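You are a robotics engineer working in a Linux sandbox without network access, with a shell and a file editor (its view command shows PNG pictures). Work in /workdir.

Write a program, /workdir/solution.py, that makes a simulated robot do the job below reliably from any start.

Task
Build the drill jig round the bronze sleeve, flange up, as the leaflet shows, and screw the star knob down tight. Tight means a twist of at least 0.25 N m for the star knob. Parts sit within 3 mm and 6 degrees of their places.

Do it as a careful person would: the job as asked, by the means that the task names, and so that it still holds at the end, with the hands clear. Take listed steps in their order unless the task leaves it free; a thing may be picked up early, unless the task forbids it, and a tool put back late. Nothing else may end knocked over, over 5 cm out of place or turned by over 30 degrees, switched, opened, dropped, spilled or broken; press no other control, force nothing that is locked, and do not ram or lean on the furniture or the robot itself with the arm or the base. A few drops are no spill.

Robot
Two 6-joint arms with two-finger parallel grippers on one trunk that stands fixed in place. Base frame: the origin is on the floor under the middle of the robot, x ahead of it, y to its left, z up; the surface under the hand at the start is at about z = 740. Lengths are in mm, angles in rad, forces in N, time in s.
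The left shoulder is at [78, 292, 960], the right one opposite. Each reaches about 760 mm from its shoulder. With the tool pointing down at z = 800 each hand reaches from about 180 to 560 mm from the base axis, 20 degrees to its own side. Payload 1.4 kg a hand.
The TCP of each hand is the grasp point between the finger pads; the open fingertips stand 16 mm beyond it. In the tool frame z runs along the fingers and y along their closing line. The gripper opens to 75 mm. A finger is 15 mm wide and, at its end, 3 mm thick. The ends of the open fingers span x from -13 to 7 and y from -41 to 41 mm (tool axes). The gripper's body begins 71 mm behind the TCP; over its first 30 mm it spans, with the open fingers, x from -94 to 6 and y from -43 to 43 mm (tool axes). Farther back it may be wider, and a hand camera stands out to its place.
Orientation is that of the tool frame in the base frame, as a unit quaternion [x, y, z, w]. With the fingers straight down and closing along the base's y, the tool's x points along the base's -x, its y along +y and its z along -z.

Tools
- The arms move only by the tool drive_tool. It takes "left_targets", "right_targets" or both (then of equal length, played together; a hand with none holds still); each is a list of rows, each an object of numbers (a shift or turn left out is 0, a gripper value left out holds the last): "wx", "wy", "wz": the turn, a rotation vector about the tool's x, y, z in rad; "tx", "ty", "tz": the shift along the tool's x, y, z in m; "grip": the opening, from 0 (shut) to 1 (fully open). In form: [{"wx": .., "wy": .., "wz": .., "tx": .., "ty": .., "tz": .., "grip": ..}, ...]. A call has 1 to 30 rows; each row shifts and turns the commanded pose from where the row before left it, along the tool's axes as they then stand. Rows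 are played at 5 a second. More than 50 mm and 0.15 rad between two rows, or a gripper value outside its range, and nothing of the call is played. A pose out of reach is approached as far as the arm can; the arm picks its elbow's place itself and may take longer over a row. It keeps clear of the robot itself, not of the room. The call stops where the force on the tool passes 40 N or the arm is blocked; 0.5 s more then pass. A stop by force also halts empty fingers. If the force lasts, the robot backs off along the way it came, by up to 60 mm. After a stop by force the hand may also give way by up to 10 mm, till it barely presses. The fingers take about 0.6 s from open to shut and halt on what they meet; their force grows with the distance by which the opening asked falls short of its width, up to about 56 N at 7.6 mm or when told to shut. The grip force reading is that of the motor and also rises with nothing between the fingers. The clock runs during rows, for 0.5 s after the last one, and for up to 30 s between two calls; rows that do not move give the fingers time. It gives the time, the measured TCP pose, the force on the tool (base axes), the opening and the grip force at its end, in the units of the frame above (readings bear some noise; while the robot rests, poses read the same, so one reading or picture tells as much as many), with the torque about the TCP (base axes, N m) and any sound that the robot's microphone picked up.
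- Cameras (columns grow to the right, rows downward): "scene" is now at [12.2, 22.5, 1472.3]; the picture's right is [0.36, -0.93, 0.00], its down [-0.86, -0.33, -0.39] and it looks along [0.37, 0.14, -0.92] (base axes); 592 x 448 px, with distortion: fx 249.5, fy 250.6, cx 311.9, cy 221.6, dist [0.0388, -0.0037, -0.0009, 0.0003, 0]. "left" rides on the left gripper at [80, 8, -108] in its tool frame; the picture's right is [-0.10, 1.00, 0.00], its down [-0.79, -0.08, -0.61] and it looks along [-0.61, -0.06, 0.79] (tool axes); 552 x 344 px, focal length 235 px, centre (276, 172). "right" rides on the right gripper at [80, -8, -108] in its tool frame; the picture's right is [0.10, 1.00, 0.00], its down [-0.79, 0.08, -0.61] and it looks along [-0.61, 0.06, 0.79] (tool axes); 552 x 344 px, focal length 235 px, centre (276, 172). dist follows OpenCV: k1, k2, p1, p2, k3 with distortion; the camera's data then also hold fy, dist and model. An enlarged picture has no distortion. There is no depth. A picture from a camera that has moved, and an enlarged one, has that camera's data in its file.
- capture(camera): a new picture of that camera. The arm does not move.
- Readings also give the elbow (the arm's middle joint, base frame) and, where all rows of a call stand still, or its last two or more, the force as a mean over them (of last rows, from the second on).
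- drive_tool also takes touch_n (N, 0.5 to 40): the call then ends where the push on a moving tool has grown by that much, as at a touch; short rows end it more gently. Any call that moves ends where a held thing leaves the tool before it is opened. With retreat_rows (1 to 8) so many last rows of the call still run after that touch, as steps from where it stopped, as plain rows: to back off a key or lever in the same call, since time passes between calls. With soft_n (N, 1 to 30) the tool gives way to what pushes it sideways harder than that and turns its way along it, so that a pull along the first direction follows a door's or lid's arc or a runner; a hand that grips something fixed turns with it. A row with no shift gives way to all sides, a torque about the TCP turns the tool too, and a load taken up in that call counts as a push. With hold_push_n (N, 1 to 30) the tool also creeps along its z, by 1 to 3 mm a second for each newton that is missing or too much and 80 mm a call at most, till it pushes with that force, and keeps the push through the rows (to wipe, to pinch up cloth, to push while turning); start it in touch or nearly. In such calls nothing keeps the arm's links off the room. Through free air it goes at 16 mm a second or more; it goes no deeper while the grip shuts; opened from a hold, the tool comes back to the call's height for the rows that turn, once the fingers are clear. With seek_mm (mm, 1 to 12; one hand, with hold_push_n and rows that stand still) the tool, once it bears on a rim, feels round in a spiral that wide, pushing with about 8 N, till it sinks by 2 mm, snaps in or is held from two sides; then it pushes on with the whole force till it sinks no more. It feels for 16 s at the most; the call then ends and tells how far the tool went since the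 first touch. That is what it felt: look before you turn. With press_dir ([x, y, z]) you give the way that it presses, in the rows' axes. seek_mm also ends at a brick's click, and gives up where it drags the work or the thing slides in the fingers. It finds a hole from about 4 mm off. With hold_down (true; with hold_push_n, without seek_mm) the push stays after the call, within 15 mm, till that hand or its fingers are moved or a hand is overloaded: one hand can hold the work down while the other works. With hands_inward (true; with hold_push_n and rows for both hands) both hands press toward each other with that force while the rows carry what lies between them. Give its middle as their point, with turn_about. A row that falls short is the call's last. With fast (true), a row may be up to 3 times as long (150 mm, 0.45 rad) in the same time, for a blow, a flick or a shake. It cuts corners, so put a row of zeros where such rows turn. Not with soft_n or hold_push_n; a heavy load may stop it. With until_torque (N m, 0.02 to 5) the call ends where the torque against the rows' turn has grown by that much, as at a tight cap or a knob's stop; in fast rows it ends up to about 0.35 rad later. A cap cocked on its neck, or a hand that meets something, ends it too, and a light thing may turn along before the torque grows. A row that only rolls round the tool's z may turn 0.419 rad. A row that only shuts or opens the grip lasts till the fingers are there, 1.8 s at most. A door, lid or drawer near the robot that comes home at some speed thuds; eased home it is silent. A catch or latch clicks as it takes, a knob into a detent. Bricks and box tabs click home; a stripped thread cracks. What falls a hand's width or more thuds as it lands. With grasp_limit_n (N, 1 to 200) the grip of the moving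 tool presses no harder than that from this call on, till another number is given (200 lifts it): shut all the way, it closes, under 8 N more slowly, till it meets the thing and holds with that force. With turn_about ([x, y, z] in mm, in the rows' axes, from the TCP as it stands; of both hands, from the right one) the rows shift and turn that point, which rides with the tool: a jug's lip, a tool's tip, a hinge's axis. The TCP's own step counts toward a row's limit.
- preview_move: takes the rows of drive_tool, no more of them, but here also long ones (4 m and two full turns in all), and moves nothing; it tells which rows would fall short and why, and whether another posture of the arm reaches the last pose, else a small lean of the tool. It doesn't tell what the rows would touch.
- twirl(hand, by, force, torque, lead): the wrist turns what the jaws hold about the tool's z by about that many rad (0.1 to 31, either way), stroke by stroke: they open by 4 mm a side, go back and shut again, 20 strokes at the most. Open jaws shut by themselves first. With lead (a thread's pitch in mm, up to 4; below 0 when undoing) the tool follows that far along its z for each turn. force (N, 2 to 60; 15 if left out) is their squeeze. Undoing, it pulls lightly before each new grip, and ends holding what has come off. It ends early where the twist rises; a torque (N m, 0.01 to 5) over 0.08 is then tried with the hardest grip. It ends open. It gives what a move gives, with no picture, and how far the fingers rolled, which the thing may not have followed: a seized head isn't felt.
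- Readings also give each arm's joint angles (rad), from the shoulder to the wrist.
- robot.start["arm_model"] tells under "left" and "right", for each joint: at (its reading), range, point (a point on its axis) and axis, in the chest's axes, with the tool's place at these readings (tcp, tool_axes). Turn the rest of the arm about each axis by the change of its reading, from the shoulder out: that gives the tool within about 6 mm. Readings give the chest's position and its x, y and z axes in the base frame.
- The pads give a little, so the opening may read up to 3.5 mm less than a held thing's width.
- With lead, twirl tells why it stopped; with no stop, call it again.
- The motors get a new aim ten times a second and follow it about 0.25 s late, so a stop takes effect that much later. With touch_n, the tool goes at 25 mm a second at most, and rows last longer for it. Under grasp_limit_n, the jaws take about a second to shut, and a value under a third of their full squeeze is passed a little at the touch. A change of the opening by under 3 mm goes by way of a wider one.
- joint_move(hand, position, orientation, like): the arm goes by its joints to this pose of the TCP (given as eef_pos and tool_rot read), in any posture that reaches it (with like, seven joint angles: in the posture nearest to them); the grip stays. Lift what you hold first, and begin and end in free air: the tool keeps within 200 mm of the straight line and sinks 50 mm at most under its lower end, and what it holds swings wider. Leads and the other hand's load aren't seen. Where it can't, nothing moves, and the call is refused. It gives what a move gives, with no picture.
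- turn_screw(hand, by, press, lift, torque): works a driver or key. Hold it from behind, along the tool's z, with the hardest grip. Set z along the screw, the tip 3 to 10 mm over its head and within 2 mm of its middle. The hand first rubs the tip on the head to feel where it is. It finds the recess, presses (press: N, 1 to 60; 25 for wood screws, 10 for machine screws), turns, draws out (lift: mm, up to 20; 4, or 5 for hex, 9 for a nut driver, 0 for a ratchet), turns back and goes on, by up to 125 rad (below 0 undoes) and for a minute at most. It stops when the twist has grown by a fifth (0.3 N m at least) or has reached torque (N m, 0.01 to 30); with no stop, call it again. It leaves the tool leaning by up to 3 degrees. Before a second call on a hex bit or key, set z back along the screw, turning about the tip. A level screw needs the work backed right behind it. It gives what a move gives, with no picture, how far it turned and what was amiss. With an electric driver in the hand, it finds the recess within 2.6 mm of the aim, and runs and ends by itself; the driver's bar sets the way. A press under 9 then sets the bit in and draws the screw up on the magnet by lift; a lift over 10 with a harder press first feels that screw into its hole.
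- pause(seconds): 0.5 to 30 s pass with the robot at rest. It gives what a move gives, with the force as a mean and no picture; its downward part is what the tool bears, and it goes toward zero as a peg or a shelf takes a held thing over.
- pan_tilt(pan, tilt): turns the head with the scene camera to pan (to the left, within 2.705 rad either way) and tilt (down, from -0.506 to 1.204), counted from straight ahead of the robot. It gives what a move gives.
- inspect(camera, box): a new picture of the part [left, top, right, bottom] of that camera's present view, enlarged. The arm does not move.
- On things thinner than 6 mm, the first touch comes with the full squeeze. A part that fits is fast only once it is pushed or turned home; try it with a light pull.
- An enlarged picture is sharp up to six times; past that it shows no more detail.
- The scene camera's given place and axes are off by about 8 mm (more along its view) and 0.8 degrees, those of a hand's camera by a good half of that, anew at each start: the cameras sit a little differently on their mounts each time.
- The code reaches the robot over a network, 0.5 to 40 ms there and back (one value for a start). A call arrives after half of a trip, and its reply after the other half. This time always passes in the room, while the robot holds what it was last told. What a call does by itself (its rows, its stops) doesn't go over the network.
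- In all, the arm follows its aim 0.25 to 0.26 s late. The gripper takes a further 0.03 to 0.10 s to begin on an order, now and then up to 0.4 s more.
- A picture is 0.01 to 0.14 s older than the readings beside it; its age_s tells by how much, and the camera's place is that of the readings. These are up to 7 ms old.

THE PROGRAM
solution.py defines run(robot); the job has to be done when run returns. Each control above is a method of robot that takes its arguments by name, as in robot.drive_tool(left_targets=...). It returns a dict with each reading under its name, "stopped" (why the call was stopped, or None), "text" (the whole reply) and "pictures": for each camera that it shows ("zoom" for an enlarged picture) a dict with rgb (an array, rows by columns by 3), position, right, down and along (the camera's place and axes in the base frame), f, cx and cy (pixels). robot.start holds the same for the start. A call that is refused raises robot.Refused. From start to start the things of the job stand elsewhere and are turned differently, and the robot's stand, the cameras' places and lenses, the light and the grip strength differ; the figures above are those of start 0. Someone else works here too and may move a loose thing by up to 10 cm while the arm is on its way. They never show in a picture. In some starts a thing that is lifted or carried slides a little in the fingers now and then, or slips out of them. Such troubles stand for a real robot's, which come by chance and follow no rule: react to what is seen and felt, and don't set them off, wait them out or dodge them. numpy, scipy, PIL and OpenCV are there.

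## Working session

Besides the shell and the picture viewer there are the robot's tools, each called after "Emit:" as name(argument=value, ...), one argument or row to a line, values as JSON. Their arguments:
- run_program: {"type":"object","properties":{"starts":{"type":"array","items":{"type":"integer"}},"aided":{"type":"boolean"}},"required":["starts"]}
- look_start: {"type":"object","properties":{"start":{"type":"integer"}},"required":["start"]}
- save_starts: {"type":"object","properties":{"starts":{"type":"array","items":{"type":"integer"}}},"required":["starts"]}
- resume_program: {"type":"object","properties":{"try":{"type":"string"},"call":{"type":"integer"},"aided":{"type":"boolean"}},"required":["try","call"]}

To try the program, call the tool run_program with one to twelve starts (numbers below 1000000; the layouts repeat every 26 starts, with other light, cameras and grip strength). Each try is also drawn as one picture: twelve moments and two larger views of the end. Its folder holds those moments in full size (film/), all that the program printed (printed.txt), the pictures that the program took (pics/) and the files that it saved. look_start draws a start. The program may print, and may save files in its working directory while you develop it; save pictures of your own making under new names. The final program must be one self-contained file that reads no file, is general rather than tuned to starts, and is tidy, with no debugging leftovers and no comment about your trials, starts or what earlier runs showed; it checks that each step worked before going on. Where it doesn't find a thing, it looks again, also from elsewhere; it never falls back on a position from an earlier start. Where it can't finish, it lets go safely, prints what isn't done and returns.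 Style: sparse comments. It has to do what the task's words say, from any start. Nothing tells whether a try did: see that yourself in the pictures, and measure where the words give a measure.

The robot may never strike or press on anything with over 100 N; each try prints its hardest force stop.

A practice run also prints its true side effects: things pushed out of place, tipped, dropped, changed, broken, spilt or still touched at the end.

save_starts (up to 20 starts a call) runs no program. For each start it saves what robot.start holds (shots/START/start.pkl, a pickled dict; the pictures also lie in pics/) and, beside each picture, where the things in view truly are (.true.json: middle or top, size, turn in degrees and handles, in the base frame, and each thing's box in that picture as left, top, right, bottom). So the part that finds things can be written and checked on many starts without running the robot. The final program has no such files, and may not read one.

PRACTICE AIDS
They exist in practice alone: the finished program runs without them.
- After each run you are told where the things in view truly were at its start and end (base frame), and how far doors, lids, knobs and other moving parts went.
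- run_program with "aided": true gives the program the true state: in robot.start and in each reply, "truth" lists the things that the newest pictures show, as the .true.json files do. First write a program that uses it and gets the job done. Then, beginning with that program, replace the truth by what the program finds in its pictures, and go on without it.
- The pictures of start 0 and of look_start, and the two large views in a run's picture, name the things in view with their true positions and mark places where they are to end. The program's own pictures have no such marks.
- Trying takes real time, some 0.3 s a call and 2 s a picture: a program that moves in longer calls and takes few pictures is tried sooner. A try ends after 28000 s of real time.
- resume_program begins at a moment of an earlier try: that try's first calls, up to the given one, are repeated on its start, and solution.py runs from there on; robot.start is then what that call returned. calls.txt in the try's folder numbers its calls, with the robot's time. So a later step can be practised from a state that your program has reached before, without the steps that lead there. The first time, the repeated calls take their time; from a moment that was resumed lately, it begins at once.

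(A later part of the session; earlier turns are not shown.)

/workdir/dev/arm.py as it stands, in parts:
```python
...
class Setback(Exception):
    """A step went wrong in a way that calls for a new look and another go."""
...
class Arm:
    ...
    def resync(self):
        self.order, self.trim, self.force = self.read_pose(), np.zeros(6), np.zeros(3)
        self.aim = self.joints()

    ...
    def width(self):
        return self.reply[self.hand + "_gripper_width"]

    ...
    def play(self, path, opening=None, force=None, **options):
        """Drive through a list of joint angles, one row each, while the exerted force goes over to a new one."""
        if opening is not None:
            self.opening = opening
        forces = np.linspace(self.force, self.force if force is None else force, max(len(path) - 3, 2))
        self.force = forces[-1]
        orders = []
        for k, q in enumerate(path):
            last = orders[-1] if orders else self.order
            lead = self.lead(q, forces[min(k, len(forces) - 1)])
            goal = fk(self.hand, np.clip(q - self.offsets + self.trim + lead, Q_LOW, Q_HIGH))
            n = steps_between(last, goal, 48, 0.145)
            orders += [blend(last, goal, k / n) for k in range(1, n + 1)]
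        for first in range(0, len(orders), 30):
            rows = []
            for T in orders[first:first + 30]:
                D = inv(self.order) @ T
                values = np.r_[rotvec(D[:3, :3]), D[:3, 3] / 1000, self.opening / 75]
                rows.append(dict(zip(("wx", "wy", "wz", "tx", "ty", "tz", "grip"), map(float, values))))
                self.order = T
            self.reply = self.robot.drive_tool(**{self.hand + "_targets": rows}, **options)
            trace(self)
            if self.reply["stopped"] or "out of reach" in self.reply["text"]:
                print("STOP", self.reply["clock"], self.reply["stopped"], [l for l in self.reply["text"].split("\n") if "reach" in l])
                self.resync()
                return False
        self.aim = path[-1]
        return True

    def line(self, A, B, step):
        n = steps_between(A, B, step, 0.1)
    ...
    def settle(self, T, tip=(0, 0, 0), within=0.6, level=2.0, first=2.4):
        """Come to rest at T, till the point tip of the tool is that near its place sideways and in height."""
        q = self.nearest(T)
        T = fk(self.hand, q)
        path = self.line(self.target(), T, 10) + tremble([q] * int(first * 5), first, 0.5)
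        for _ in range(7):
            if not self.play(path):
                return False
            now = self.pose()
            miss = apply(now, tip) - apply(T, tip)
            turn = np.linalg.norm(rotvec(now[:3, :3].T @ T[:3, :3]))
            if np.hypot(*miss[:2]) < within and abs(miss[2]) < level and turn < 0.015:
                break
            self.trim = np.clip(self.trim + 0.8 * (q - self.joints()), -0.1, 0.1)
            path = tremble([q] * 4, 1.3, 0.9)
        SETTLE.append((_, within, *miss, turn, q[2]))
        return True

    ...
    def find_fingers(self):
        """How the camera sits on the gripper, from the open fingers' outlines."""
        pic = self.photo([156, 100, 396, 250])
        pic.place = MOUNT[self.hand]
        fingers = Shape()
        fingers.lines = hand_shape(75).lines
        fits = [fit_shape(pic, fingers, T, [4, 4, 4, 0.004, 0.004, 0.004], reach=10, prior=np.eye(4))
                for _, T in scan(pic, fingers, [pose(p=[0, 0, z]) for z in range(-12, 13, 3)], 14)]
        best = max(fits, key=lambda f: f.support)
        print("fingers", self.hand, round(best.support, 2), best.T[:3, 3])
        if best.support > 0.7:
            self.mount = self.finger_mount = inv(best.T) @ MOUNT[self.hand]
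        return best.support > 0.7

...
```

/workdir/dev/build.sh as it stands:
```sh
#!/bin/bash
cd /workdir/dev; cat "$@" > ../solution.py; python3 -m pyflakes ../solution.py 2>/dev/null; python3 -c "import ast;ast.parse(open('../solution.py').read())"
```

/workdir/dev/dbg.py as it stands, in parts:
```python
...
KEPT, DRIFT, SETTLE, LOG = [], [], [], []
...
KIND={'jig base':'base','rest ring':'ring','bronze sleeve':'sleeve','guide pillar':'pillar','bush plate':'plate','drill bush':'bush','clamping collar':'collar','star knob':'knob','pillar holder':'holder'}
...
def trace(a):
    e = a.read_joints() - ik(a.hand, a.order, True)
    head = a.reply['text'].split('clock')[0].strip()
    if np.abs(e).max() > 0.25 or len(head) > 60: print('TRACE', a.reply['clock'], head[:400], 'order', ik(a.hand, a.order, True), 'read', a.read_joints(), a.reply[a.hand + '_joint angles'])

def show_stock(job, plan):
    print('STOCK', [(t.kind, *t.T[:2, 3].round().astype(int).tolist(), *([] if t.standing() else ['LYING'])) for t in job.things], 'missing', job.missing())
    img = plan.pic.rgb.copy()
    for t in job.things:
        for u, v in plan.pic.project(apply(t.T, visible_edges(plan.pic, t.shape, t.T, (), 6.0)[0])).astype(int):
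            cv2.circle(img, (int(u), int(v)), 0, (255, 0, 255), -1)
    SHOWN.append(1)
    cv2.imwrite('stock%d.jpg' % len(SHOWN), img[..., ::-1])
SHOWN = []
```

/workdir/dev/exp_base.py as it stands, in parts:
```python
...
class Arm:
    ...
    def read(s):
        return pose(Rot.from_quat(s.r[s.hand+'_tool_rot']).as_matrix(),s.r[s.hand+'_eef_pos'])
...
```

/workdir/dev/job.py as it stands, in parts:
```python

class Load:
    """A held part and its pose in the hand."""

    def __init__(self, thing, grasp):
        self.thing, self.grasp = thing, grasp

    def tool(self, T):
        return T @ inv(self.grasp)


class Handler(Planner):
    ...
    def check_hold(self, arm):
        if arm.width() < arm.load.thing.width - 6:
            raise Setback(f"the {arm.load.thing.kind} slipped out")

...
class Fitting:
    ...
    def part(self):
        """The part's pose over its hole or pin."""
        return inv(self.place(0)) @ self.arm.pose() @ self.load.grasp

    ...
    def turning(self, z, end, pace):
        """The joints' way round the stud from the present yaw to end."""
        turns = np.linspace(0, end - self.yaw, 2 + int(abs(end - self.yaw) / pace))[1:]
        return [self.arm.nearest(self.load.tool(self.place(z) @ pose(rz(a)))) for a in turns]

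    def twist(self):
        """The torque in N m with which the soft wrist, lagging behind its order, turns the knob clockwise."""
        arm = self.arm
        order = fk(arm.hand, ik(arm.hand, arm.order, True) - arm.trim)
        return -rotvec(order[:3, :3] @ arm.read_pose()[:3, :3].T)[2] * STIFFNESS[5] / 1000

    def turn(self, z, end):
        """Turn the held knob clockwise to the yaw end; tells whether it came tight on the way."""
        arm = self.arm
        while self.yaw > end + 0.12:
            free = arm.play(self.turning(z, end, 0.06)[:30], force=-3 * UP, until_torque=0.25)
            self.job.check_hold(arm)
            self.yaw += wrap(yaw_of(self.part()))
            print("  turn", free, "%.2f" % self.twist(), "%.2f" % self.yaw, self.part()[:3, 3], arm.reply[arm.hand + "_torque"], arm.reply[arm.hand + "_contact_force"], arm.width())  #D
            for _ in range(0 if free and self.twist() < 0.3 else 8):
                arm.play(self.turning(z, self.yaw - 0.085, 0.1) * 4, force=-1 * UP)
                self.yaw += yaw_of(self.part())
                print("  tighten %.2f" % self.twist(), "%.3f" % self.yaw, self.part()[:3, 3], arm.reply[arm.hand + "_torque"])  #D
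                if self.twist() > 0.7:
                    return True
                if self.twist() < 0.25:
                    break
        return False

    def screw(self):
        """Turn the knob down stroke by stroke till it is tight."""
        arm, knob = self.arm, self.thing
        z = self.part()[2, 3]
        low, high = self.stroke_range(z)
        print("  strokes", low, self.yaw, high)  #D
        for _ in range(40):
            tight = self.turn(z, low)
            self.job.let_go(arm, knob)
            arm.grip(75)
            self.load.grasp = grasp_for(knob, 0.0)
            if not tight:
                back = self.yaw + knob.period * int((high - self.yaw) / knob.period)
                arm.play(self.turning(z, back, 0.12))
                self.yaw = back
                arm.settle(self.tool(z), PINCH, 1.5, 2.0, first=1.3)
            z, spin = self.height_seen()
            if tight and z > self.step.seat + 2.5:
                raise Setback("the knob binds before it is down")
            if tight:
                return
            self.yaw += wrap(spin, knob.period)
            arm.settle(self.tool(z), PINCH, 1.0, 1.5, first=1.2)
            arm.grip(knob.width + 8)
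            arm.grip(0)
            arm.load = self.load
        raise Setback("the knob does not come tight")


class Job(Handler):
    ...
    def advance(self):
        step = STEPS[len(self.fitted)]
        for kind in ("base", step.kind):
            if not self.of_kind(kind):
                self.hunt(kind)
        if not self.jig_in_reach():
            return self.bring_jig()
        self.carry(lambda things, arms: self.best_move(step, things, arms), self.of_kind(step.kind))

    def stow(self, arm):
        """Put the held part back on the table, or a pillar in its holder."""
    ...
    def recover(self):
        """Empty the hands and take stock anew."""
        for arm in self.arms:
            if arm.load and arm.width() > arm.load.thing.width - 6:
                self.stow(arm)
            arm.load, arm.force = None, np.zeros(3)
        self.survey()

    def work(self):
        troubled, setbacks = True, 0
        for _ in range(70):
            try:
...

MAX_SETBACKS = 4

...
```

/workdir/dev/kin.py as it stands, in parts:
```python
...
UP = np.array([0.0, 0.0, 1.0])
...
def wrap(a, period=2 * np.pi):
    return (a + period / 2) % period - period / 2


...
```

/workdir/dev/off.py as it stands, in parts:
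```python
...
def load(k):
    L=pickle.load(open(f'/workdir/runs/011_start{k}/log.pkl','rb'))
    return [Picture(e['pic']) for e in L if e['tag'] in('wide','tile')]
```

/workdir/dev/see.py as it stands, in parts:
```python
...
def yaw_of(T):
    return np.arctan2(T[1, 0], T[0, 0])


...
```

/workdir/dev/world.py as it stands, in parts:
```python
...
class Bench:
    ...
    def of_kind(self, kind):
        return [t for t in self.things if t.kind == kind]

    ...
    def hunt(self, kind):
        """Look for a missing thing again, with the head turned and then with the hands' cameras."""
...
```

View /workdir/pics/a.png

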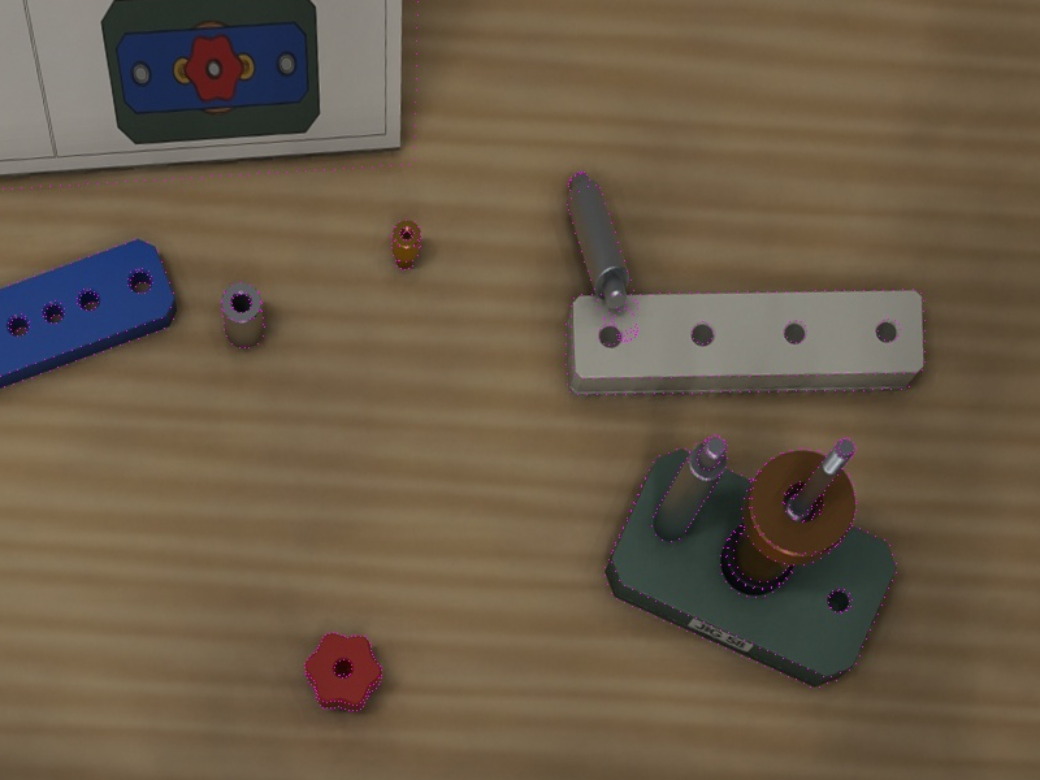

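```bash
cd /workdir/dev; python3 - <<'EOF'
s=open('job.py').read()
a=s.index('    def turn(self, z, end):'); b=s.index('    def screw(self):')
s=s[:a]+'''    def turn(self, z, end):
        """Turn the held knob clockwise to the yaw end; tells whether it came tight on the way."""
        arm, near = self.arm, False
        while self.yaw > end + 0.12:
            if near:
                arm.play(self.turning(z, self.yaw - 0.075 - 0.1 * min(self.torque(), 0.5), 0.2) * 4, force=-1 * UP)
            else:
                near = not arm.play(self.turning(z, end, 0.06)[:15], force=-3 * UP, until_torque=0.2)
            self.job.check_hold(arm)
            self.yaw += wrap(yaw_of(self.part()))
            print("  turn", near, "%.2f" % self.twist(), "%.3f" % self.yaw, self.part()[:3, 3], arm.reply[arm.hand + "_torque"], arm.width())  #D
            if self.torque() > TIGHT and self.twist() > TIGHT:
                return True
            near = self.torque() > 0.2 or (near and arm.reply["stopped"] is not None)
        return False

    def torque(self):
        """The clockwise torque on the knob as the motors tell it, their friction included."""
        return self.arm.reply[self.arm.hand + "_torque"][2]

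'''+s[b:]
s=s.replace('class Load:','TIGHT = 0.55\n\n\nclass Load:')
s=s.replace("MAX_SETBACKS = 4","MAX_SETBACKS = 3")
s=s.replace('''        for kind in ("base", step.kind):
            if not self.of_kind(kind):
                self.hunt(kind)''','''        for kind in ("base", step.kind):
            if not self.of_kind(kind):
                raise Setback("missing " + kind)  #D
                self.hunt(kind)''')
open('job.py','w').write(s)
s=open('arm.py').read()
s=s.replace('''            if self.reply["stopped"] or "out of reach" in self.reply["text"]:
                print("STOP", self.reply["clock"], self.reply["stopped"], [l for l in self.reply["text"].split("\\n") if "reach" in l])
                self.resync()
                return False
''','''            if self.reply["stopped"] or "out of reach" in self.reply["text"]:
                print("STOP", self.reply["clock"], self.reply["stopped"], [l for l in self.reply["text"].split("\\n") if "reach" in l])  #D
                self.resync()
                if self.load and "left the tool" in self.reply["text"]:
                    raise Setback(f"the {self.load.thing.kind} slipped out")
                return False
''').replace("            trace(self)\n","            trace(self)  #D\n").replace("        SETTLE.append((_, within, *miss, turn, q[2]))\n","        SETTLE.append((_, within, *miss, turn, q[2]))  #D\n")
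s=s.replace('''best.T[:3, 3])
        if best.support > 0.7''','''best.T[:3, 3])  #D
        if best.support > 0.7''')
open('arm.py','w').write(s)
s=open('job.py').read()
s=s.replace('''        for arm in self.arms:
            if arm.load and arm.width() > arm.load.thing.width - 6:
                self.stow(arm)
            arm.load, arm.force = None, np.zeros(3)
''','''        for arm in self.arms:
            load, arm.load = arm.load, None
            if load:
                arm.play([arm.aim] * 5)
            if load and arm.width() > load.thing.width - 6:
                arm.load = load
                self.stow(arm)
            arm.force = np.zeros(3)
''')
open('job.py','w').write(s)
s=open('dbg.py').read()
s=s.replace("    img = plan.pic.rgb.copy()\n","""    if len(SHOWN) and job.robot.start.get('truth'):
        print('TRUTH', [(KIND[t['name']], *np.round(t['centre']).astype(int).tolist(), round(t['yaw']), round(t['tilt'])) for t in job.robot.capture(camera='scene')['truth'] if t['name'] in KIND])
    img = plan.pic.rgb.copy()
""")
s=s.replace("if np.abs(e).max() > 0.25 or len(head) > 60:","if np.abs(e).max() > 0.25 and not a.reply['stopped']:")
s+='''
class Quiet:
    """Debug prints go to log.txt; only the main lines are printed."""
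    f = None
_print = print
def print(*a, **k):
    if Quiet.f is None: Quiet.f = open('log.txt', 'w')
    _print(*a, file=Quiet.f, flush=True)
    if str(a[0]).startswith(('SETBACK', 'Not done', 'Done')): _print(*a)
'''
open('dbg.py','w').write(s)
EOF
./build.sh $(cat files.txt)
```

```text
(no output)
```

Emit:
run_program(
  starts=[1,4,5,6,7,8,9,11],
  aided=true,
)

```text
start 1: the program ran to its end; ended at 1476 s after 641 calls; force stops 0; side effects: none; picture: runs/026_start1/film.png
truly, at the start (base frame, mm): jig base middle [337.0, 122.0, 814.0], turned -179.0 degrees; rest ring middle [448.0, 223.0, 746.0], turned 97.0 degrees; bronze sleeve middle [461.0, 396.0, 771.0], turned -18.0 degrees; guide pillar middle [500.0, -147.0, 796.0], turned -90.0 degrees; drill bush middle [309.0, -113.0, 752.0], turned 124.0 degrees; guide pillar middle [500.0, -203.0, 796.0], turned -90.0 degrees; drill bush middle [551.0, -77.0, 752.0], turned -136.0 degrees; bush plate middle [535.0, 64.0, 746.0], turned -81.0 degrees; clamping collar middle [354.0, 11.0, 753.0], turned 117.0 degrees; star knob middle [441.0, -60.0, 753.0], turned 171.0 degrees; pillar holder middle [500.0, -231.0, 750.0], turned -90.0 degrees
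truly, at the end (base frame, mm): jig base middle [337.0, 122.0, 814.0], turned -179.0 degrees; rest ring middle [337.0, 122.0, 766.0], turned 98.0 degrees; bronze sleeve middle [337.0, 122.0, 803.0], turned -63.0 degrees; guide pillar middle [281.0, 121.0, 796.0], turned 137.0 degrees; drill bush middle [360.0, 122.0, 847.0], turned -84.0 degrees; guide pillar middle [393.0, 123.0, 796.0], turned -43.0 degrees; drill bush middle [314.0, 121.0, 847.0], turned -164.0 degrees; bush plate middle [337.0, 121.0, 840.0], turned 1.0 degrees; clamping collar middle [337.0, 122.0, 859.0], turned 102.0 degrees; star knob middle [337.0, 122.0, 885.0], turned 107.0 degrees

start 4: the program ran to its end; ended at 1819 s after 793 calls; force stops 0; side effects: none; picture: runs/026_start4/film.png
truly, at the start (base frame, mm): jig base middle [584.0, 14.0, 814.0], turned 173.0 degrees; rest ring middle [414.0, -17.0, 746.0], turned 35.0 degrees; bronze sleeve middle [415.0, 251.0, 771.0], turned 107.0 degrees; guide pillar middle [623.0, -144.0, 796.0], turned -96.0 degrees; drill bush middle [463.0, -413.0, 752.0], turned 85.0 degrees; guide pillar middle [618.0, -200.0, 796.0], turned -96.0 degrees; drill bush middle [357.0, -19.0, 752.0], turned 56.0 degrees; bush plate middle [476.0, 152.0, 746.0], turned 17.0 degrees; clamping collar middle [328.0, -288.0, 753.0], turned -1.0 degrees; star knob middle [413.0, -217.0, 753.0], turned -4.0 degrees; pillar holder middle [615.0, -228.0, 750.0], turned -96.0 degrees
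truly, at the end (base frame, mm): jig base middle [359.0, 141.0, 814.0], turned 174.0 degrees; rest ring middle [358.0, 141.0, 766.0], turned -77.0 degrees; bronze sleeve middle [359.0, 141.0, 803.0], turned 100.0 degrees; guide pillar middle [303.0, 147.0, 796.0], turned -66.0 degrees; drill bush middle [381.0, 138.0, 847.0], turned -115.0 degrees; drill bush middle [335.0, 143.0, 847.0], turned -161.0 degrees; bush plate middle [358.0, 141.0, 840.0], turned -6.0 degrees; clamping collar middle [358.0, 141.0, 859.0], turned -7.0 degrees; star knob middle [359.0, 141.0, 885.0], turned 101.0 degrees
SETBACK the pillar is not where it was 639.7

start 5: the program ran to its end; ended at 481 s after 223 calls; force stops 0; side effects: none; picture: runs/026_start5/film.png
truly, at the start (base frame, mm): jig base middle [648.0, 210.0, 814.0], turned 129.0 degrees; rest ring middle [574.0, 529.0, 746.0], turned -90.0 degrees; bronze sleeve middle [495.0, 245.0, 771.0], turned 41.0 degrees; guide pillar middle [551.0, 39.0, 796.0], turned -104.0 degrees; drill bush middle [460.0, 154.0, 752.0], turned -34.0 degrees; guide pillar middle [537.0, -15.0, 796.0], turned -104.0 degrees; drill bush middle [519.0, 158.0, 752.0], turned 18.0 degrees; bush plate middle [388.0, 520.0, 746.0], turned -105.0 degrees; clamping collar middle [428.0, 32.0, 753.0], turned 72.0 degrees; star knob middle [389.0, 187.0, 753.0], turned 0.0 degrees
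truly, at the end (base frame, mm): jig base middle [430.0, 302.0, 814.0], turned 131.0 degrees; rest ring middle [430.0, 302.0, 766.0], turned 71.0 degrees; bronze sleeve middle [526.0, 392.0, 764.0], turned -65.0 degrees; guide pillar middle [551.0, 39.0, 796.0], turned -104.0 degrees; drill bush middle [460.0, 154.0, 752.0], turned -34.0 degrees; guide pillar middle [537.0, -15.0, 796.0], turned -104.0 degrees; drill bush middle [519.0, 158.0, 752.0], turned 18.0 degrees; bush plate middle [388.0, 520.0, 746.0], turned -105.0 degrees; clamping collar middle [428.0, 32.0, 753.0], turned 72.0 degrees; star knob middle [389.0, 187.0, 753.0], turned 0.0 degrees
SETBACK the sleeve slipped out 111.6
SETBACK the sleeve slipped out 444.6
SETBACK there is no way to move the sleeve 450.3
SETBACK there is no way to move the sleeve 450.3
Not done: sleeve, pillar, pillar, plate, bush, bush, collar, knob

start 6: the program ran to its end; ended at 1124 s after 520 calls; force stops 0; side effects: none; picture: runs/026_start6/film.png
truly, at the start (base frame, mm): jig base middle [551.0, 250.0, 814.0], turned -127.0 degrees; rest ring middle [427.0, 71.0, 746.0], turned -67.0 degrees; bronze sleeve middle [359.0, 362.0, 771.0], turned 129.0 degrees; guide pillar middle [609.0, 47.0, 796.0], turned -81.0 degrees; drill bush middle [467.0, 15.0, 752.0], turned 143.0 degrees; guide pillar middle [617.0, -9.0, 796.0], turned -81.0 degrees; drill bush middle [349.0, 146.0, 752.0], turned -55.0 degrees; bush plate middle [521.0, 504.0, 746.0], turned 120.0 degrees; clamping collar middle [415.0, 146.0, 753.0], turned 30.0 degrees; star knob middle [422.0, 232.0, 753.0], turned 166.0 degrees
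truly, at the end (base frame, mm): jig base middle [447.0, 288.0, 814.0], turned -123.0 degrees; rest ring middle [447.0, 288.0, 766.0], turned 5.0 degrees; bronze sleeve middle [447.0, 288.0, 803.0], turned 95.0 degrees; guide pillar middle [478.0, 335.0, 796.0], turned -139.0 degrees; drill bush middle [434.0, 269.0, 847.0], turned -29.0 degrees; guide pillar middle [416.0, 241.0, 796.0], turned -19.0 degrees; drill bush middle [459.0, 307.0, 847.0], turned 18.0 degrees; bush plate middle [447.0, 288.0, 840.0], turned -123.0 degrees; clamping collar middle [447.0, 287.0, 859.0], turned 87.0 degrees; star knob middle [467.0, 146.0, 757.0], turned 65.0 degrees
SETBACK the knob slipped out 113.8
SETBACK the pillar slipped out 580.2
SETBACK the knob is not where it was 1076.1
SETBACK the knob is not where it was 1116.9
Not done: knob

start 7: the program ran to its end; ended at 1827 s after 816 calls; force stops 0; side effects: none; picture: runs/026_start7/film.png
truly, at the start (base frame, mm): jig base middle [464.0, 93.0, 814.0], turned 81.0 degrees; rest ring middle [539.0, -55.0, 746.0], turned 149.0 degrees; bronze sleeve middle [428.0, 250.0, 771.0], turned -129.0 degrees; guide pillar middle [569.0, -139.0, 796.0], turned -115.0 degrees; drill bush middle [615.0, -43.0, 752.0], turned -28.0 degrees; guide pillar middle [545.0, -190.0, 796.0], turned -115.0 degrees; drill bush middle [350.0, -222.0, 752.0], turned 95.0 degrees; bush plate middle [467.0, 401.0, 746.0], turned -103.0 degrees; clamping collar middle [388.0, -95.0, 753.0], turned 117.0 degrees; star knob middle [409.0, -249.0, 753.0], turned -159.0 degrees; pillar holder middle [533.0, -215.0, 750.0], turned -115.0 degrees
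truly, at the end (base frame, mm): jig base middle [388.0, 102.0, 814.0], turned 83.0 degrees; rest ring middle [388.0, 102.0, 766.0], turned -52.0 degrees; bronze sleeve middle [389.0, 102.0, 803.0], turned -152.0 degrees; guide pillar middle [395.0, 157.0, 796.0], turned -143.0 degrees; drill bush middle [385.0, 79.0, 847.0], turned 24.0 degrees; guide pillar middle [381.0, 46.0, 796.0], turned -67.0 degrees; drill bush middle [391.0, 124.0, 847.0], turned 73.0 degrees; bush plate middle [388.0, 102.0, 840.0], turned 82.0 degrees; clamping collar middle [388.0, 102.0, 859.0], turned 64.0 degrees; star knob middle [388.0, 102.0, 885.0], turned -21.0 degrees

start 8: the program ran to its end; ended at 1669 s after 716 calls; force stops 0; side effects: none; picture: runs/026_start8/film.png
truly, at the start (base frame, mm): jig base middle [370.0, 143.0, 814.0], turned 47.0 degrees; rest ring middle [357.0, 471.0, 746.0], turned 129.0 degrees; bronze sleeve middle [376.0, 317.0, 771.0], turned 72.0 degrees; guide pillar middle [529.0, -36.0, 796.0], turned -80.0 degrees; drill bush middle [429.0, -49.0, 752.0], turned 93.0 degrees; guide pillar middle [538.0, -92.0, 796.0], turned -80.0 degrees; drill bush middle [323.0, -163.0, 752.0], turned 44.0 degrees; bush plate middle [620.0, 284.0, 746.0], turned -24.0 degrees; clamping collar middle [581.0, 45.0, 753.0], turned 142.0 degrees; star knob middle [643.0, -66.0, 753.0], turned -151.0 degrees
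truly, at the end (base frame, mm): jig base middle [370.0, 143.0, 814.0], turned 47.0 degrees; rest ring middle [370.0, 144.0, 766.0], turned 114.0 degrees; bronze sleeve middle [369.0, 143.0, 803.0], turned 43.0 degrees; guide pillar middle [408.0, 184.0, 796.0], turned -148.0 degrees; drill bush middle [385.0, 160.0, 847.0], turned 63.0 degrees; guide pillar middle [331.0, 102.0, 796.0], turned -58.0 degrees; drill bush middle [354.0, 127.0, 847.0], turned -150.0 degrees; bush plate middle [369.0, 143.0, 840.0], turned 47.0 degrees; clamping collar middle [369.0, 143.0, 859.0], turned -141.0 degrees; star knob middle [370.0, 143.0, 885.0], turned -131.0 degrees
SETBACK the base is not where it was 598.1
SETBACK the bush is not where it was 849.4

start 9: the program ran to its end; ended at 1568 s after 676 calls; force stops 0; side effects: none; picture: runs/026_start9/film.png
truly, at the start (base frame, mm): jig base middle [377.0, 101.0, 814.0], turned 134.0 degrees; rest ring middle [430.0, 262.0, 746.0], turned 158.0 degrees; bronze sleeve middle [519.0, 24.0, 771.0], turned -20.0 degrees; guide pillar middle [522.0, -112.0, 796.0], turned -88.0 degrees; drill bush middle [396.0, -138.0, 752.0], turned 100.0 degrees; guide pillar middle [524.0, -168.0, 796.0], turned -88.0 degrees; drill bush middle [738.0, -299.0, 752.0], turned -172.0 degrees; bush plate middle [584.0, 298.0, 746.0], turned 173.0 degrees; clamping collar middle [424.0, -203.0, 753.0], turned -35.0 degrees; star knob middle [418.0, -305.0, 753.0], turned 133.0 degrees; pillar holder middle [525.0, -196.0, 750.0], turned -88.0 degrees
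truly, at the end (base frame, mm): jig base middle [377.0, 101.0, 814.0], turned 134.0 degrees; rest ring middle [377.0, 101.0, 766.0], turned 172.0 degrees; bronze sleeve middle [377.0, 101.0, 803.0], turned 8.0 degrees; guide pillar middle [338.0, 141.0, 796.0], turned -77.0 degrees; drill bush middle [361.0, 117.0, 847.0], turned -124.0 degrees; guide pillar middle [416.0, 60.0, 796.0], turned 15.0 degrees; bush plate middle [377.0, 100.0, 840.0], turned 133.0 degrees; clamping collar middle [377.0, 100.0, 859.0], turned 55.0 degrees; star knob middle [377.0, 101.0, 885.0], turned -74.0 degrees
SETBACK the knob is not where it was 932.3

start 11: the program ran to its end; ended at 1635 s after 732 calls; force stops 0; side effects: none; picture: runs/026_start11/film.png
truly, at the start (base frame, mm): jig base middle [461.0, 186.0, 814.0], turned -35.0 degrees; rest ring middle [332.0, 323.0, 746.0], turned 63.0 degrees; bronze sleeve middle [363.0, 551.0, 771.0], turned -127.0 degrees; guide pillar middle [612.0, 164.0, 796.0], turned -83.0 degrees; drill bush middle [335.0, 51.0, 752.0], turned -117.0 degrees; guide pillar middle [619.0, 109.0, 796.0], turned -83.0 degrees; drill bush middle [538.0, -18.0, 752.0], turned -75.0 degrees; bush plate middle [580.0, 506.0, 746.0], turned 94.0 degrees; clamping collar middle [478.0, 340.0, 753.0], turned 165.0 degrees; star knob middle [422.0, -27.0, 753.0], turned 168.0 degrees
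truly, at the end (base frame, mm): jig base middle [377.0, 164.0, 814.0], turned -35.0 degrees; rest ring middle [377.0, 163.0, 766.0], turned 17.0 degrees; bronze sleeve middle [377.0, 164.0, 803.0], turned 167.0 degrees; guide pillar middle [331.0, 196.0, 796.0], turned -96.0 degrees; drill bush middle [358.0, 177.0, 847.0], turned -109.0 degrees; guide pillar middle [423.0, 131.0, 796.0], turned -5.0 degrees; drill bush middle [395.0, 150.0, 847.0], turned -110.0 degrees; bush plate middle [376.0, 164.0, 840.0], turned -35.0 degrees; clamping collar middle [377.0, 164.0, 859.0], turned 129.0 degrees; star knob middle [377.0, 164.0, 885.0], turned -63.0 degrees
SETBACK the ring slipped out 172.3
SETBACK the plate slipped out 701.2
```

```bash
cd /workdir/runs; for d in 026_*; do echo $d $(stat -c %y $d/stock1.jpg | cut -c12-19) $(stat -c %y $d/log.txt | cut -c12-19); done
```

```text
026_start1 22:52:13 23:18:19
026_start11 22:52:48 23:19:30
026_start4 22:52:52 23:22:31
026_start5 22:52:16 23:00:51
026_start6 22:52:30 23:09:44
026_start7 22:52:47 23:22:53
026_start8 22:53:00 23:21:15
026_start9 22:52:41 23:19:48
```

```bash
cd /workdir/runs; for k in 5 6 11; do echo "=== $k"; grep -B5 -A4 SETBACK 026_start$k/log.txt | cut -c1-420 | grep -v "^--" | head -48; done
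```

```text
=== 5
  locate sleeve 0.77 720 [483.05 238.24 741.71] [-0.02 -0.08  0.47]
  at grasp [-0.37 -0.22 -1.82]
  width 57.7 56.9
  load 0.78 679 [-0.13 -1.    0.12] [-0.92 -0.02 -0.  ] 57.7
STOP 111.6 stopped in row 12 (left hand): the held thing left the tool; the commanded pose is now the measured one []
SETBACK the sleeve slipped out 111.6
STOCK [('leaflet', 783, 328), ('base', 647, 199), ('holder', 531, -55), ('plate', 387, 512), ('sleeve', 496, 342, 'LYING'), ('knob', 388, 178), ('ring', 573, 519), ('pillar', 554, 28), ('pillar', 540, -27), ('collar', 428, 22), ('bush', 459, 145), ('bush', 519, 149)] missing []
TRUTH [('base', 648, 210, 814, 129, 0), ('ring', 574, 529, 746, -90, 0), ('sleeve', 486, 378, 764, 30, 76), ('pillar', 551, 39, 796, -104, 0), ('bush', 460, 154, 752, -34, 0), ('pillar', 537, -15, 796, -104, 0), ('bush', 519, 158, 752, 18, 0), ('plate', 388, 520, 746, -105, 0), ('collar', 428, 32, 753, 72, 0), ('knob', 389, 187, 753, 0, 0)]
slide [-226.97  101.29    0.  ] left [ 36. 225.] ['sleeve']
  locate sleeve 0.72 441 [486.96 345.43 760.26] [-9.41  3.57  3.97]
  locate sleeve 0.74 715 [566.53 399.96 742.17] [ 0.    0.57 -0.22]
  at grasp [0.3  0.01 1.34]
  width 57.8 56.5
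  load 0.76 679 [-0.13 -0.6   0.23] [-0.51 -0.24  0.  ] 57.8
STOP 444.6 stopped in row 7 (left hand): the held thing left the tool; the commanded pose is now the measured one []
SETBACK the sleeve slipped out 444.6
STOCK [('leaflet', 775, 337), ('base', 428, 293), ('holder', 531, -55), ('plate', 387, 512), ('sleeve', 554, 390, 'LYING'), ('knob', 388, 178), ('pillar', 554, 28), ('pillar', 540, -27), ('collar', 808, 138, 'LYING'), ('bush', 459, 145), ('bush', 519, 149)] missing []
TRUTH [('base', 430, 302, 814, 131, 0), ('ring', 430, 302, 766, 71, 0), ('sleeve', 526, 392, 764, -65, 76), ('pillar', 551, 39, 796, -104, 0), ('bush', 460, 154, 752, -34, 0), ('pillar', 537, -15, 796, -104, 0), ('bush', 519, 158, 752, 18, 0), ('plate', 388, 520, 746, -105, 0), ('collar', 428, 32, 753, 72, 0), ('knob', 389, 187, 753, 0, 0)]
SETBACK there is no way to move the sleeve 450.3
STOCK [('leaflet', 775, 337), ('base', 428, 293), ('holder', 531, -55), ('plate', 387, 512), ('sleeve', 554, 390, 'LYING'), ('knob', 388, 178), ('pillar', 554, 28), ('pillar', 540, -27), ('collar', 808, 138, 'LYING'), ('bush', 459, 145), ('bush', 519, 149)] missing []
TRUTH [('base', 430, 302, 814, 131, 0), ('ring', 430, 302, 766, 71, 0), ('sleeve', 526, 392, 764, -65, 76), ('pillar', 551, 39, 796, -104, 0), ('bush', 460, 154, 752, -34, 0), ('pillar', 537, -15, 796, -104, 0), ('bush', 519, 158, 752, 18, 0), ('plate', 388, 520, 746, -105, 0), ('collar', 428, 32, 753, 72, 0), ('knob', 389, 187, 753, 0, 0)]
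SETBACK there is no way to move the sleeve 450.3
Not done: sleeve, pillar, pillar, plate, bush, bush, collar, knob
=== 6
  locate knob 0.76 314 [415.17 226.55 743.08] [-0.07  0.57  0.58]
  at grasp [ 0.    0.08 -0.8 ]
  width 40.1 58.4
  load 0.76 257 [ 1.12 -0.48 -0.87] [-0.76 -1.07 -0.1 ] 39.8
STOP 113.8 stopped in row 8 (left hand): the held thing left the tool; the commanded pose is now the measured one []
SETBACK the knob slipped out 113.8
STOCK [('leaflet', 704, 338), ('base', 545, 237), ('holder', 619, -45), ('plate', 515, 486), ('sleeve', 357, 349), ('knob', 461, 146, 'LYING'), ('ring', 425, 61), ('pillar', 614, -18), ('pillar', 605, 37), ('collar', 413, 136), ('bush', 347, 136), ('bush', 465, 7)] missing []
TRUTH [('base', 551, 250, 814, -127, 0), ('ring', 427, 71, 746, -67, 0), ('sleeve', 359, 362, 771, 129, 0), ('pillar', 609, 47, 796, -81, 0), ('bush', 467, 15, 752, 143, 0), ('pillar', 617, -9, 796, -81, 0), ('bush', 349, 146, 752, -55, 0), ('plate', 521, 504, 746, 120, 0), ('collar', 415, 146, 753, 30, 0), ('knob', 467, 146, 757, 65, 54)]
slide [-105.42   42.9     0.  ] left [ 20. 300.] []
  locate base 0.76 416 [544.22 240.11 742.35] [-1.2   3.01  0.88]
  at grasp [-2.44  1.52 -3.26]
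  locate pillar 0.78 256 [608.96 -18.3  750.55] [ 0.14  0.7  -0.47]
  at grasp [-0.03 -0.14  0.13]
  width 19.7 58.7
STOP 580.2 stopped in row 9 (left hand): the held thing left the tool; the commanded pose is now the measured one []
SETBACK the pillar slipped out 580.2
STOCK [('leaflet', 696, 336), ('base', 443, 275), ('holder', 617, -45), ('plate', 515, 486), ('knob', 461, 145, 'LYING'), ('pillar', 612, -18), ('collar', 413, 136), ('bush', 347, 136), ('bush', 465, 7)] missing []
TRUTH [('base', 447, 288, 814, -123, 0), ('ring', 447, 288, 766, 5, 0), ('sleeve', 447, 288, 803, 95, 0), ('pillar', 478, 335, 796, -139, 0), ('bush', 467, 15, 752, 143, 0), ('pillar', 615, -9, 796, -79, 0), ('bush', 349, 146, 752, -55, 0), ('plate', 521, 504, 746, 120, 0), ('collar', 415, 146, 753, 30, 0), ('knob', 467, 146, 757, 65, 54)]
  locate pillar 0.73 189 [605.43 -19.08 748.79] [-6.21 -1.58  4.21]
pillar left cost 2.1 [ 44. 330.] False t 612.6
  jig 0.74 641 [-0.61  0.47 -0.02] [-0.12  0.61]
  seen 0.84 164 [-0.06 -0.14  0.21]
  locate knob 0.61 146 [456.48 149.8  750.64] [2.4  1.76 0.88]
knob left cost 3.9 [44.  0.] [420. 100.] t 1064.5
  locate knob 0.49 450 [457.1  150.84 752.69] [0.62 1.04 2.05]
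SETBACK the knob is not where it was 1076.1
STOCK [('leaflet', 692, 340), ('base', 443, 275), ('holder', 615, -45), ('knob', 461, 146, 'LYING')] missing []
TRUTH [('base', 447, 288, 814, -123, 0), ('ring', 447, 288, 766, 5, 0), ('sleeve', 447, 288, 803, 95, 0), ('pillar', 478, 335, 796, -139, 0), ('bush', 434, 269, 847, -29, 0), ('pillar', 416, 241, 796, -19, 0), ('bush', 459, 307, 847, 18, 0), ('plate', 447, 288, 840, -123, 0), ('collar', 447, 287, 859, 87, 0), ('knob', 467, 146, 757, 65, 54)]
  locate knob 0.60 147 [456.6  151.04 750.4 ] [-4.55  5.53  0.62]
knob left cost 3.9 [44.  0.] [420. 100.] t 1106.7
  locate knob 0.50 450 [457.   150.66 752.68] [ 0.4  -0.37  2.28]
SETBACK the knob is not where it was 1116.9
Not done: knob
=== 11
  locate ring 0.83 748 [317.98 325.99 743.12] [ 0.05 -0.62  0.41]
  at grasp [-0.43 -0.03 -0.38]
  width 41.3 50.6
  load 0.87 648 [-0.03  0.09 -0.14] [ 0.14  0.5  -0.  ] 41.3
STOP 172.3 stopped in row 7 (left hand): the held thing left the tool; the commanded pose is now the measured one []
SETBACK the ring slipped out 172.3
STOCK [('leaflet', 678, 162), ('base', 382, 162), ('holder', 625, 79), ('plate', 586, 499), ('sleeve', 371, 544), ('knob', 424, -26), ('ring', 337, 309), ('pillar', 615, 161), ('pillar', 621, 106), ('collar', 483, 335), ('bush', 540, -18), ('bush', 339, 52)] missing []
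TRUTH [('base', 378, 164, 814, -35, 0), ('ring', 330, 312, 746, 67, 0), ('sleeve', 363, 551, 771, -127, 0), ('pillar', 612, 164, 796, -83, 0), ('bush', 335, 51, 752, -117, 0), ('pillar', 619, 109, 796, -83, 0), ('bush', 538, -18, 752, -75, 0), ('plate', 580, 506, 746, 94, 0), ('collar', 478, 340, 753, 165, 0), ('knob', 422, -27, 753, 168, 0)]
  locate ring 0.93 334 [315.68 315.32 741.85] [-21.02   6.27   2.34]
ring left cost 1.3 [-13. 165.] False t 196.5
  locate plate 0.80 464 [454.54 533.35 744.29] [-0.79 -0.14 -0.68]
  at grasp [0.4  0.92 1.98]
  locate plate 0.82 473 [454.91 533.17 744.55] [ 0.37 -0.18  0.27]
  at grasp [0.13 0.3  0.32]
  width 49.6 51.1
SETBACK the plate slipped out 701.2
STOP 702.3 stopped in row 3 (left hand): the held thing left the tool; the commanded pose is now the measured one []
STOCK [('leaflet', 668, 177), ('base', 382, 162), ('holder', 624, 79), ('plate', 467, 521), ('knob', 425, -26), ('collar', 483, 335), ('bush', 339, 52), ('bush', 540, -18)] missing []
TRUTH [('base', 378, 164, 814, -35, 0), ('ring', 377, 163, 766, 17, 0), ('sleeve', 377, 164, 803, 167, 0), ('pillar', 332, 196, 796, -96, 0), ('bush', 335, 51, 752, -117, 0), ('pillar', 423, 131, 796, -4, 0), ('bush', 538, -18, 752, -75, 0), ('plate', 460, 527, 746, 31, 0), ('collar', 478, 340, 753, 165, 0), ('knob', 422, -27, 753, 168, 0)]
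  locate plate 0.85 354 [449.74 530.67 744.05] [-17.28  10.15   4.43]
```

```bash
cd /workdir/runs; for k in 4 8 9; do echo "=== $k"; grep -B5 -A2 SETBACK 026_start$k/log.txt | cut -c1-330 | grep -v "^--" | head -48; done; grep -h "slide" 026_start4/log.txt; for k in 1 4 7 8 9 11; do tail -9 026_start$k/log.txt | cut -c1-100; echo; done; grep -h "STOP\|tight\|TRACE" 026_*/log.txt | cut -c1-200
```

```text
=== 4
  pushed [ -1.48  -0.42 -12.54] [-0.7, -0.9, -1.7]
  seat push 2 [-0.96 -0.04 -2.37]
  jig 0.66 641 [ 0.41 -1.72 -0.95] [ 0.4  -0.52]
  seen 0.58 161 [ 0.28  0.06 -0.18]
  locate pillar 0.21 144 [ 652.7  -146.83  736.48] [34.3  -0.83 -8.08]
SETBACK the pillar is not where it was 639.7
STOCK [('leaflet', 725, -61), ('base', 352, 130), ('holder', 603, -234), ('plate', 431, 394), ('knob', 405, -224), ('pillar', 606, -207), ('collar', 322, -295), ('bush', 350, -28), ('bush', 455, -418)] missing []
TRUTH [('base', 359, 141, 814, 174, 0), ('ring', 359, 141, 766, -77, 0), ('sleeve', 359, 141, 803, 101, 0), ('pillar', 303, 146, 796, -66, 0), ('bush', 463, -413, 752, 85, 0), ('pillar', 617, -200, 796, -96, 0), ('bush', 357, -19, 752, 56, 0), ('plate', 439, 408, 746, 16, 0), ('collar', 328, -288, 753, -1, 0), ('knob', 413, -217
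=== 8
  at grasp [ 0.7  -0.18 -0.27]
  width 49.6 56.7
  load 0.64 504 [ 0.27 -0.23 -0.15] [ 0.64 -1.02 -0.29] 49.6
  load 0.70 496 [ 0.03  0.21 -0.26] [0.68 0.15 0.2 ] 49.6
  jig 0.27 142 [ 0.1  -0.97  3.31] [ 0.11 -0.1 ]
SETBACK the base is not where it was 598.1
  load 0.64 501 [-0.19  0.01  0.08] [-0.15  0.07  0.01] 49.6
  down 3 3.7780011302892262
  jig 0.64 446 [-0.24 -0.49  0.11] [-0.2  -0.25]
  seen 0.65 114 [0.29 0.34 1.89]
  locate bush 0.59 188 [ 345.07 -178.86  756.52] [10.97 -9.97 16.71]
bush left cost 2.7 [-13. 180.] False t 841.8
  locate bush 0.12 391 [ 348.75 -177.47  756.34] [ 3.68  1.38 -0.18]
SETBACK the bush is not where it was 849.4
STOCK [('leaflet', 764, 267), ('base', 382, 141), ('holder', 552, -125), ('knob', 655, -72), ('collar', 595, 41), ('bush', 331, -165)] missing []
TRUTH [('base', 370, 143, 814, 47, 0), ('ring', 370, 143, 766, 114, 0), ('sleeve', 370, 143, 803, 43, 0), ('pillar', 408, 184, 796, -148, 0), ('bush', 385, 160, 847, 63, 0), ('pillar', 332, 102, 796, -58, 0), ('bush', 323, -163, 752, 44, 0), ('plate', 370, 143, 840, 47, 0), ('collar', 581, 45, 753, 142, 0), ('knob', 643, -66, 75
=== 9
  jig 0.67 730 [ 0.29  1.11 -0.46] [ 0.24 -0.76]
  seen 0.87 167 [-0.05 -0.34  0.63]
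  locate knob 0.90 108 [ 409.56 -305.52  738.41] [ 1.01 -0.9  -1.64]
knob right cost 4.3 [10.  0.] [345. -75.] t 920.4
  locate knob 0.04 287 [ 413.65 -311.71  738.28] [ 4.09 -6.18 -0.13]
SETBACK the knob is not where it was 932.3
STOCK [('leaflet', 680, -60), ('base', 358, 90), ('holder', 503, -199), ('knob', 325, -318)] missing []
TRUTH [('base', 377, 101, 814, 134, 0), ('ring', 377, 101, 766, 172, 0), ('sleeve', 377, 101, 803, 8, 0), ('pillar', 338, 141, 796, -77, 0), ('bush', 361, 117, 847, -124, 0), ('pillar', 416, 60, 796, 15, 0), ('bush', 392, 83, 847, -69, 0), ('plate', 377, 100, 840, 134, 0), ('collar', 377, 101, 859, 55, 0), ('knob', 340, -316, 75
slide [-212.29  115.78    0.  ] left [ 36. 150.] ['plate']
slide [-212.29  115.78    0.  ] left [ 36. 150.] ['plate']
slide [-220.88  131.86    0.  ] left [ 36. 165.] []
  slide [-8.14  5.15 -1.89] [-2.83  1.69  0.  ] [-1.05 -1.61  0.14] 18.6 [4.7, -2.0, -11.0]
  slide [-3.91  2.24 -1.06] [-4.46  2.72  0.  ] [-0.44 -0.61  0.27] 18.4 [5.4, -2.5, -9.5]
  slide [-0.27  0.98 -0.45] [-5.24  3.17  0.  ] [-0.02  0.31  0.24] 18.4 [5.1, -2.5, -10.0]
  slide [-0.61 -0.33  0.16] [-5.3   3.36  0.  ] [0.08 0.66 0.48] 18.4 [6.7, -4.0, -8.0]
  slide [0.07 0.48 0.56] [-5.42  3.3   0.  ] [0.21 0.76 0.51] 18.4 [3.7, -2.3, -9.2]
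  slide [ 1.51 -0.52  1.16] [-5.41  3.39  0.  ] [0.25 1.   0.52] 18.4 [2.3, -2.1, -9.0]
  slide [ 1.33 -1.02  1.65] [-5.1   3.29  0.  ] [0.4  0.99 0.8 ] 18.4 [3.9, -2.8, -9.1]
  slide [ 0.06 -0.46  1.81] [-4.84  3.09  0.  ] [0.29 1.   0.77] 18.4 [5.1, -3.6, -9.1]
  slide [ 2.1  -0.84  2.03] [-4.83  2.99  0.  ] [0.37 1.24 0.66] 18.4 [4.4, -3.0, -9.7]
  slide [ 2.51 -1.82  2.26] [-4.4   2.83  0.  ] [0.5  1.55 0.79] 18.4 [3.5, -3.1, -10.3]
  slide [ 1.31 -0.15  2.49] [-3.9   2.46  0.  ] [0.31 1.11 0.76] 18.4 [2.0, -1.1, -10.8]
  turn True 0.58 -0.011 [ -0.46   0.65 132.84] [0.22, 0.28, 0.26] 40.0
  turn True 0.59 -0.053 [ -0.39   0.75 132.83] [0.12, 0.13, 0.36] 40.0
  turn True 0.63 -0.101 [ -0.49   0.79 132.84] [-0.2, -0.04, 0.38] 40.0
  turn True 0.69 -0.146 [ -0.39   0.85 132.94] [-0.3, -0.04, 0.42] 40.0
  turn True 0.75 -0.188 [ -0.51   0.79 132.96] [-0.21, -0.02, 0.53] 40.0
  turn True 0.89 -0.224 [ -0.52   0.78 132.9 ] [0.17, 0.21, 0.55] 40.0
  turn True 0.92 -0.257 [ -0.3    0.74 132.81] [0.04, 0.1, 0.61] 40.0
  jig 0.70 510 [ 0.29 -0.14 -0.15] [0.61 0.31]
  seen 0.81 107 [ 0.23  0.7  -0.54]

  turn True 0.52 3.145 [  0.41   0.14 133.12] [-0.43, -0.05, 0.31] 40.1
  turn True 0.58 3.097 [  0.31   0.19 133.15] [-0.4, 0.04, 0.35] 40.1
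  turn True 0.68 3.055 [  0.29   0.28 133.19] [-0.26, 0.19, 0.41] 40.1
  turn True 0.66 3.005 [  0.4    0.52 133.2 ] [-0.32, 0.14, 0.43] 40.1
  turn True 0.80 2.967 [  0.53   0.53 133.26] [-0.23, 0.2, 0.48] 40.1
  turn True 0.85 2.928 [  0.5    0.56 133.2 ] [-0.3, 0.23, 0.55] 40.1
  turn True 0.91 2.894 [  0.52   0.71 133.25] [-0.32, 0.23, 0.6] 40.1
  jig 0.77 497 [-0.22  0.42  0.25] [ 0.47 -0.39]
  seen 0.89 108 [0.69 0.89 0.13]

  turn True 0.36 4.764 [ -0.92  -0.4  132.62] [-0.41, -0.23, 0.28] 39.9
  turn True 0.41 4.702 [ -0.88  -0.35 132.69] [-0.31, 0.03, 0.28] 39.9
  turn True 0.54 4.654 [ -0.81  -0.41 132.74] [-0.08, 0.12, 0.34] 39.9
  turn True 0.58 4.603 [ -0.79  -0.46 132.7 ] [-0.3, 0.03, 0.39] 39.9
  turn True 0.61 4.551 [ -0.7   -0.39 132.67] [-0.34, -0.01, 0.44] 39.9
  turn True 0.70 4.502 [ -0.9   -0.47 132.71] [-0.33, 0.07, 0.51] 39.9
  turn True 0.80 4.458 [ -0.69  -0.57 132.74] [-0.12, 0.14, 0.56] 39.9
  jig 0.71 844 [-0.64 -0.47  0.23] [0.58 0.47]
  seen 0.85 88 [ 0.49 -0.02 -0.18]

  turn True 0.49 5.531 [  0.26  -0.   131.69] [0.08, -0.18, 0.25] 40.0
  turn True 0.52 5.483 [  0.28   0.11 131.66] [0.02, -0.13, 0.3] 40.0
  turn True 0.55 5.433 [  0.23   0.18 131.71] [-0.07, -0.02, 0.31] 40.0
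  turn True 0.56 5.383 [  0.35   0.16 131.79] [-0.27, -0.2, 0.37] 40.0
  turn True 0.68 5.338 [  0.36   0.23 131.78] [-0.24, -0.17, 0.48] 40.0
  turn True 0.75 5.290 [  0.4    0.35 131.83] [-0.27, -0.22, 0.54] 40.0
  turn True 0.85 5.250 [  0.49   0.45 131.83] [-0.18, -0.18, 0.58] 40.0
  jig 0.70 724 [1.11 0.92 0.12] [-0.76 -0.06]
  seen 0.80 94 [ 0.45 -0.14  0.06]

  turn True 0.44 3.944 [ -0.55   1.   131.77] [-0.54, -0.17, 0.26] 40.0
  turn True 0.58 3.903 [ -0.62   0.83 131.73] [-0.11, 0.17, 0.33] 40.0
  turn True 0.63 3.858 [ -0.63   1.05 131.79] [0.19, 0.33, 0.32] 40.0
  turn True 0.66 3.818 [ -0.77   1.   131.76] [-0.34, -0.01, 0.46] 40.0
  turn True 0.70 3.768 [ -0.84   0.91 131.84] [-0.22, 0.05, 0.41] 40.0
  turn True 0.77 3.729 [ -0.86   0.94 131.81] [-0.36, 0.02, 0.52] 40.0
  turn True 0.86 3.691 [ -0.96   1.06 131.71] [-0.46, -0.07, 0.64] 40.0
  jig 0.71 514 [-0.93  0.34 -0.7 ] [0.44 0.52]
  seen 0.88 107 [0.28 0.52 0.01]

  turn True 0.47 3.955 [ -0.96  -1.16 131.96] [-0.1, -0.2, 0.27] 40.0
  turn True 0.53 3.907 [ -0.63  -1.16 131.85] [-0.06, 0.12, 0.3] 40.0
  turn True 0.56 3.859 [ -0.62  -1.16 131.85] [0.0, 0.06, 0.32] 40.0
  turn True 0.64 3.816 [ -0.71  -1.11 131.96] [-0.06, 0.05, 0.36] 40.0
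  turn True 0.72 3.778 [ -0.66  -1.17 132.03] [0.03, 0.14, 0.44] 40.0
  turn True 0.78 3.738 [ -0.67  -1.19 131.91] [-0.01, 0.24, 0.51] 40.0
  turn True 0.80 3.694 [ -0.37  -0.98 131.64] [-0.28, -0.07, 0.59] 40.0
  jig 0.73 511 [ 0.16 -0.45 -0.65] [-0.45  0.25]
  seen 0.88 108 [ 0.77 -0.13  0.48]

tight travel -0.1
STOP 1449.9 stopped in row 10 (left hand): the torque grew by the amount asked; the commanded pose is now the measured one []
STOP 172.3 stopped in row 7 (left hand): the held thing left the tool; the commanded pose is now the measured one []
STOP 702.3 stopped in row 3 (left hand): the held thing left the tool; the commanded pose is now the measured one []
STOP 1610.4 stopped in row 9 (left hand): the torque grew by the amount asked; the commanded pose is now the measured one []
tight travel -1.4
tight travel -12.0
tight travel -8.4
STOP 1795.0 stopped in row 14 (left hand): the torque grew by the amount asked; the commanded pose is now the measured one []
STOP 111.6 stopped in row 12 (left hand): the held thing left the tool; the commanded pose is now the measured one []
STOP 231.5 stopped in row 7 (left hand): the arm was blocked; the commanded pose is now the measured one []
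STOP 444.6 stopped in row 7 (left hand): the held thing left the tool; the commanded pose is now the measured one []
STOP 113.8 stopped in row 8 (left hand): the held thing left the tool; the commanded pose is now the measured one []
STOP 580.2 stopped in row 9 (left hand): the held thing left the tool; the commanded pose is now the measured one []
tight travel -0.1
STOP 1803.8 stopped in row 12 (left hand): the torque grew by the amount asked; the commanded pose is now the measured one []
STOP 1644.7 stopped in row 11 (left hand): the torque grew by the amount asked; the commanded pose is now the measured one []
STOP 1542.6 stopped in row 12 (left hand): the torque grew by the amount asked; the commanded pose is now the measured one []
```

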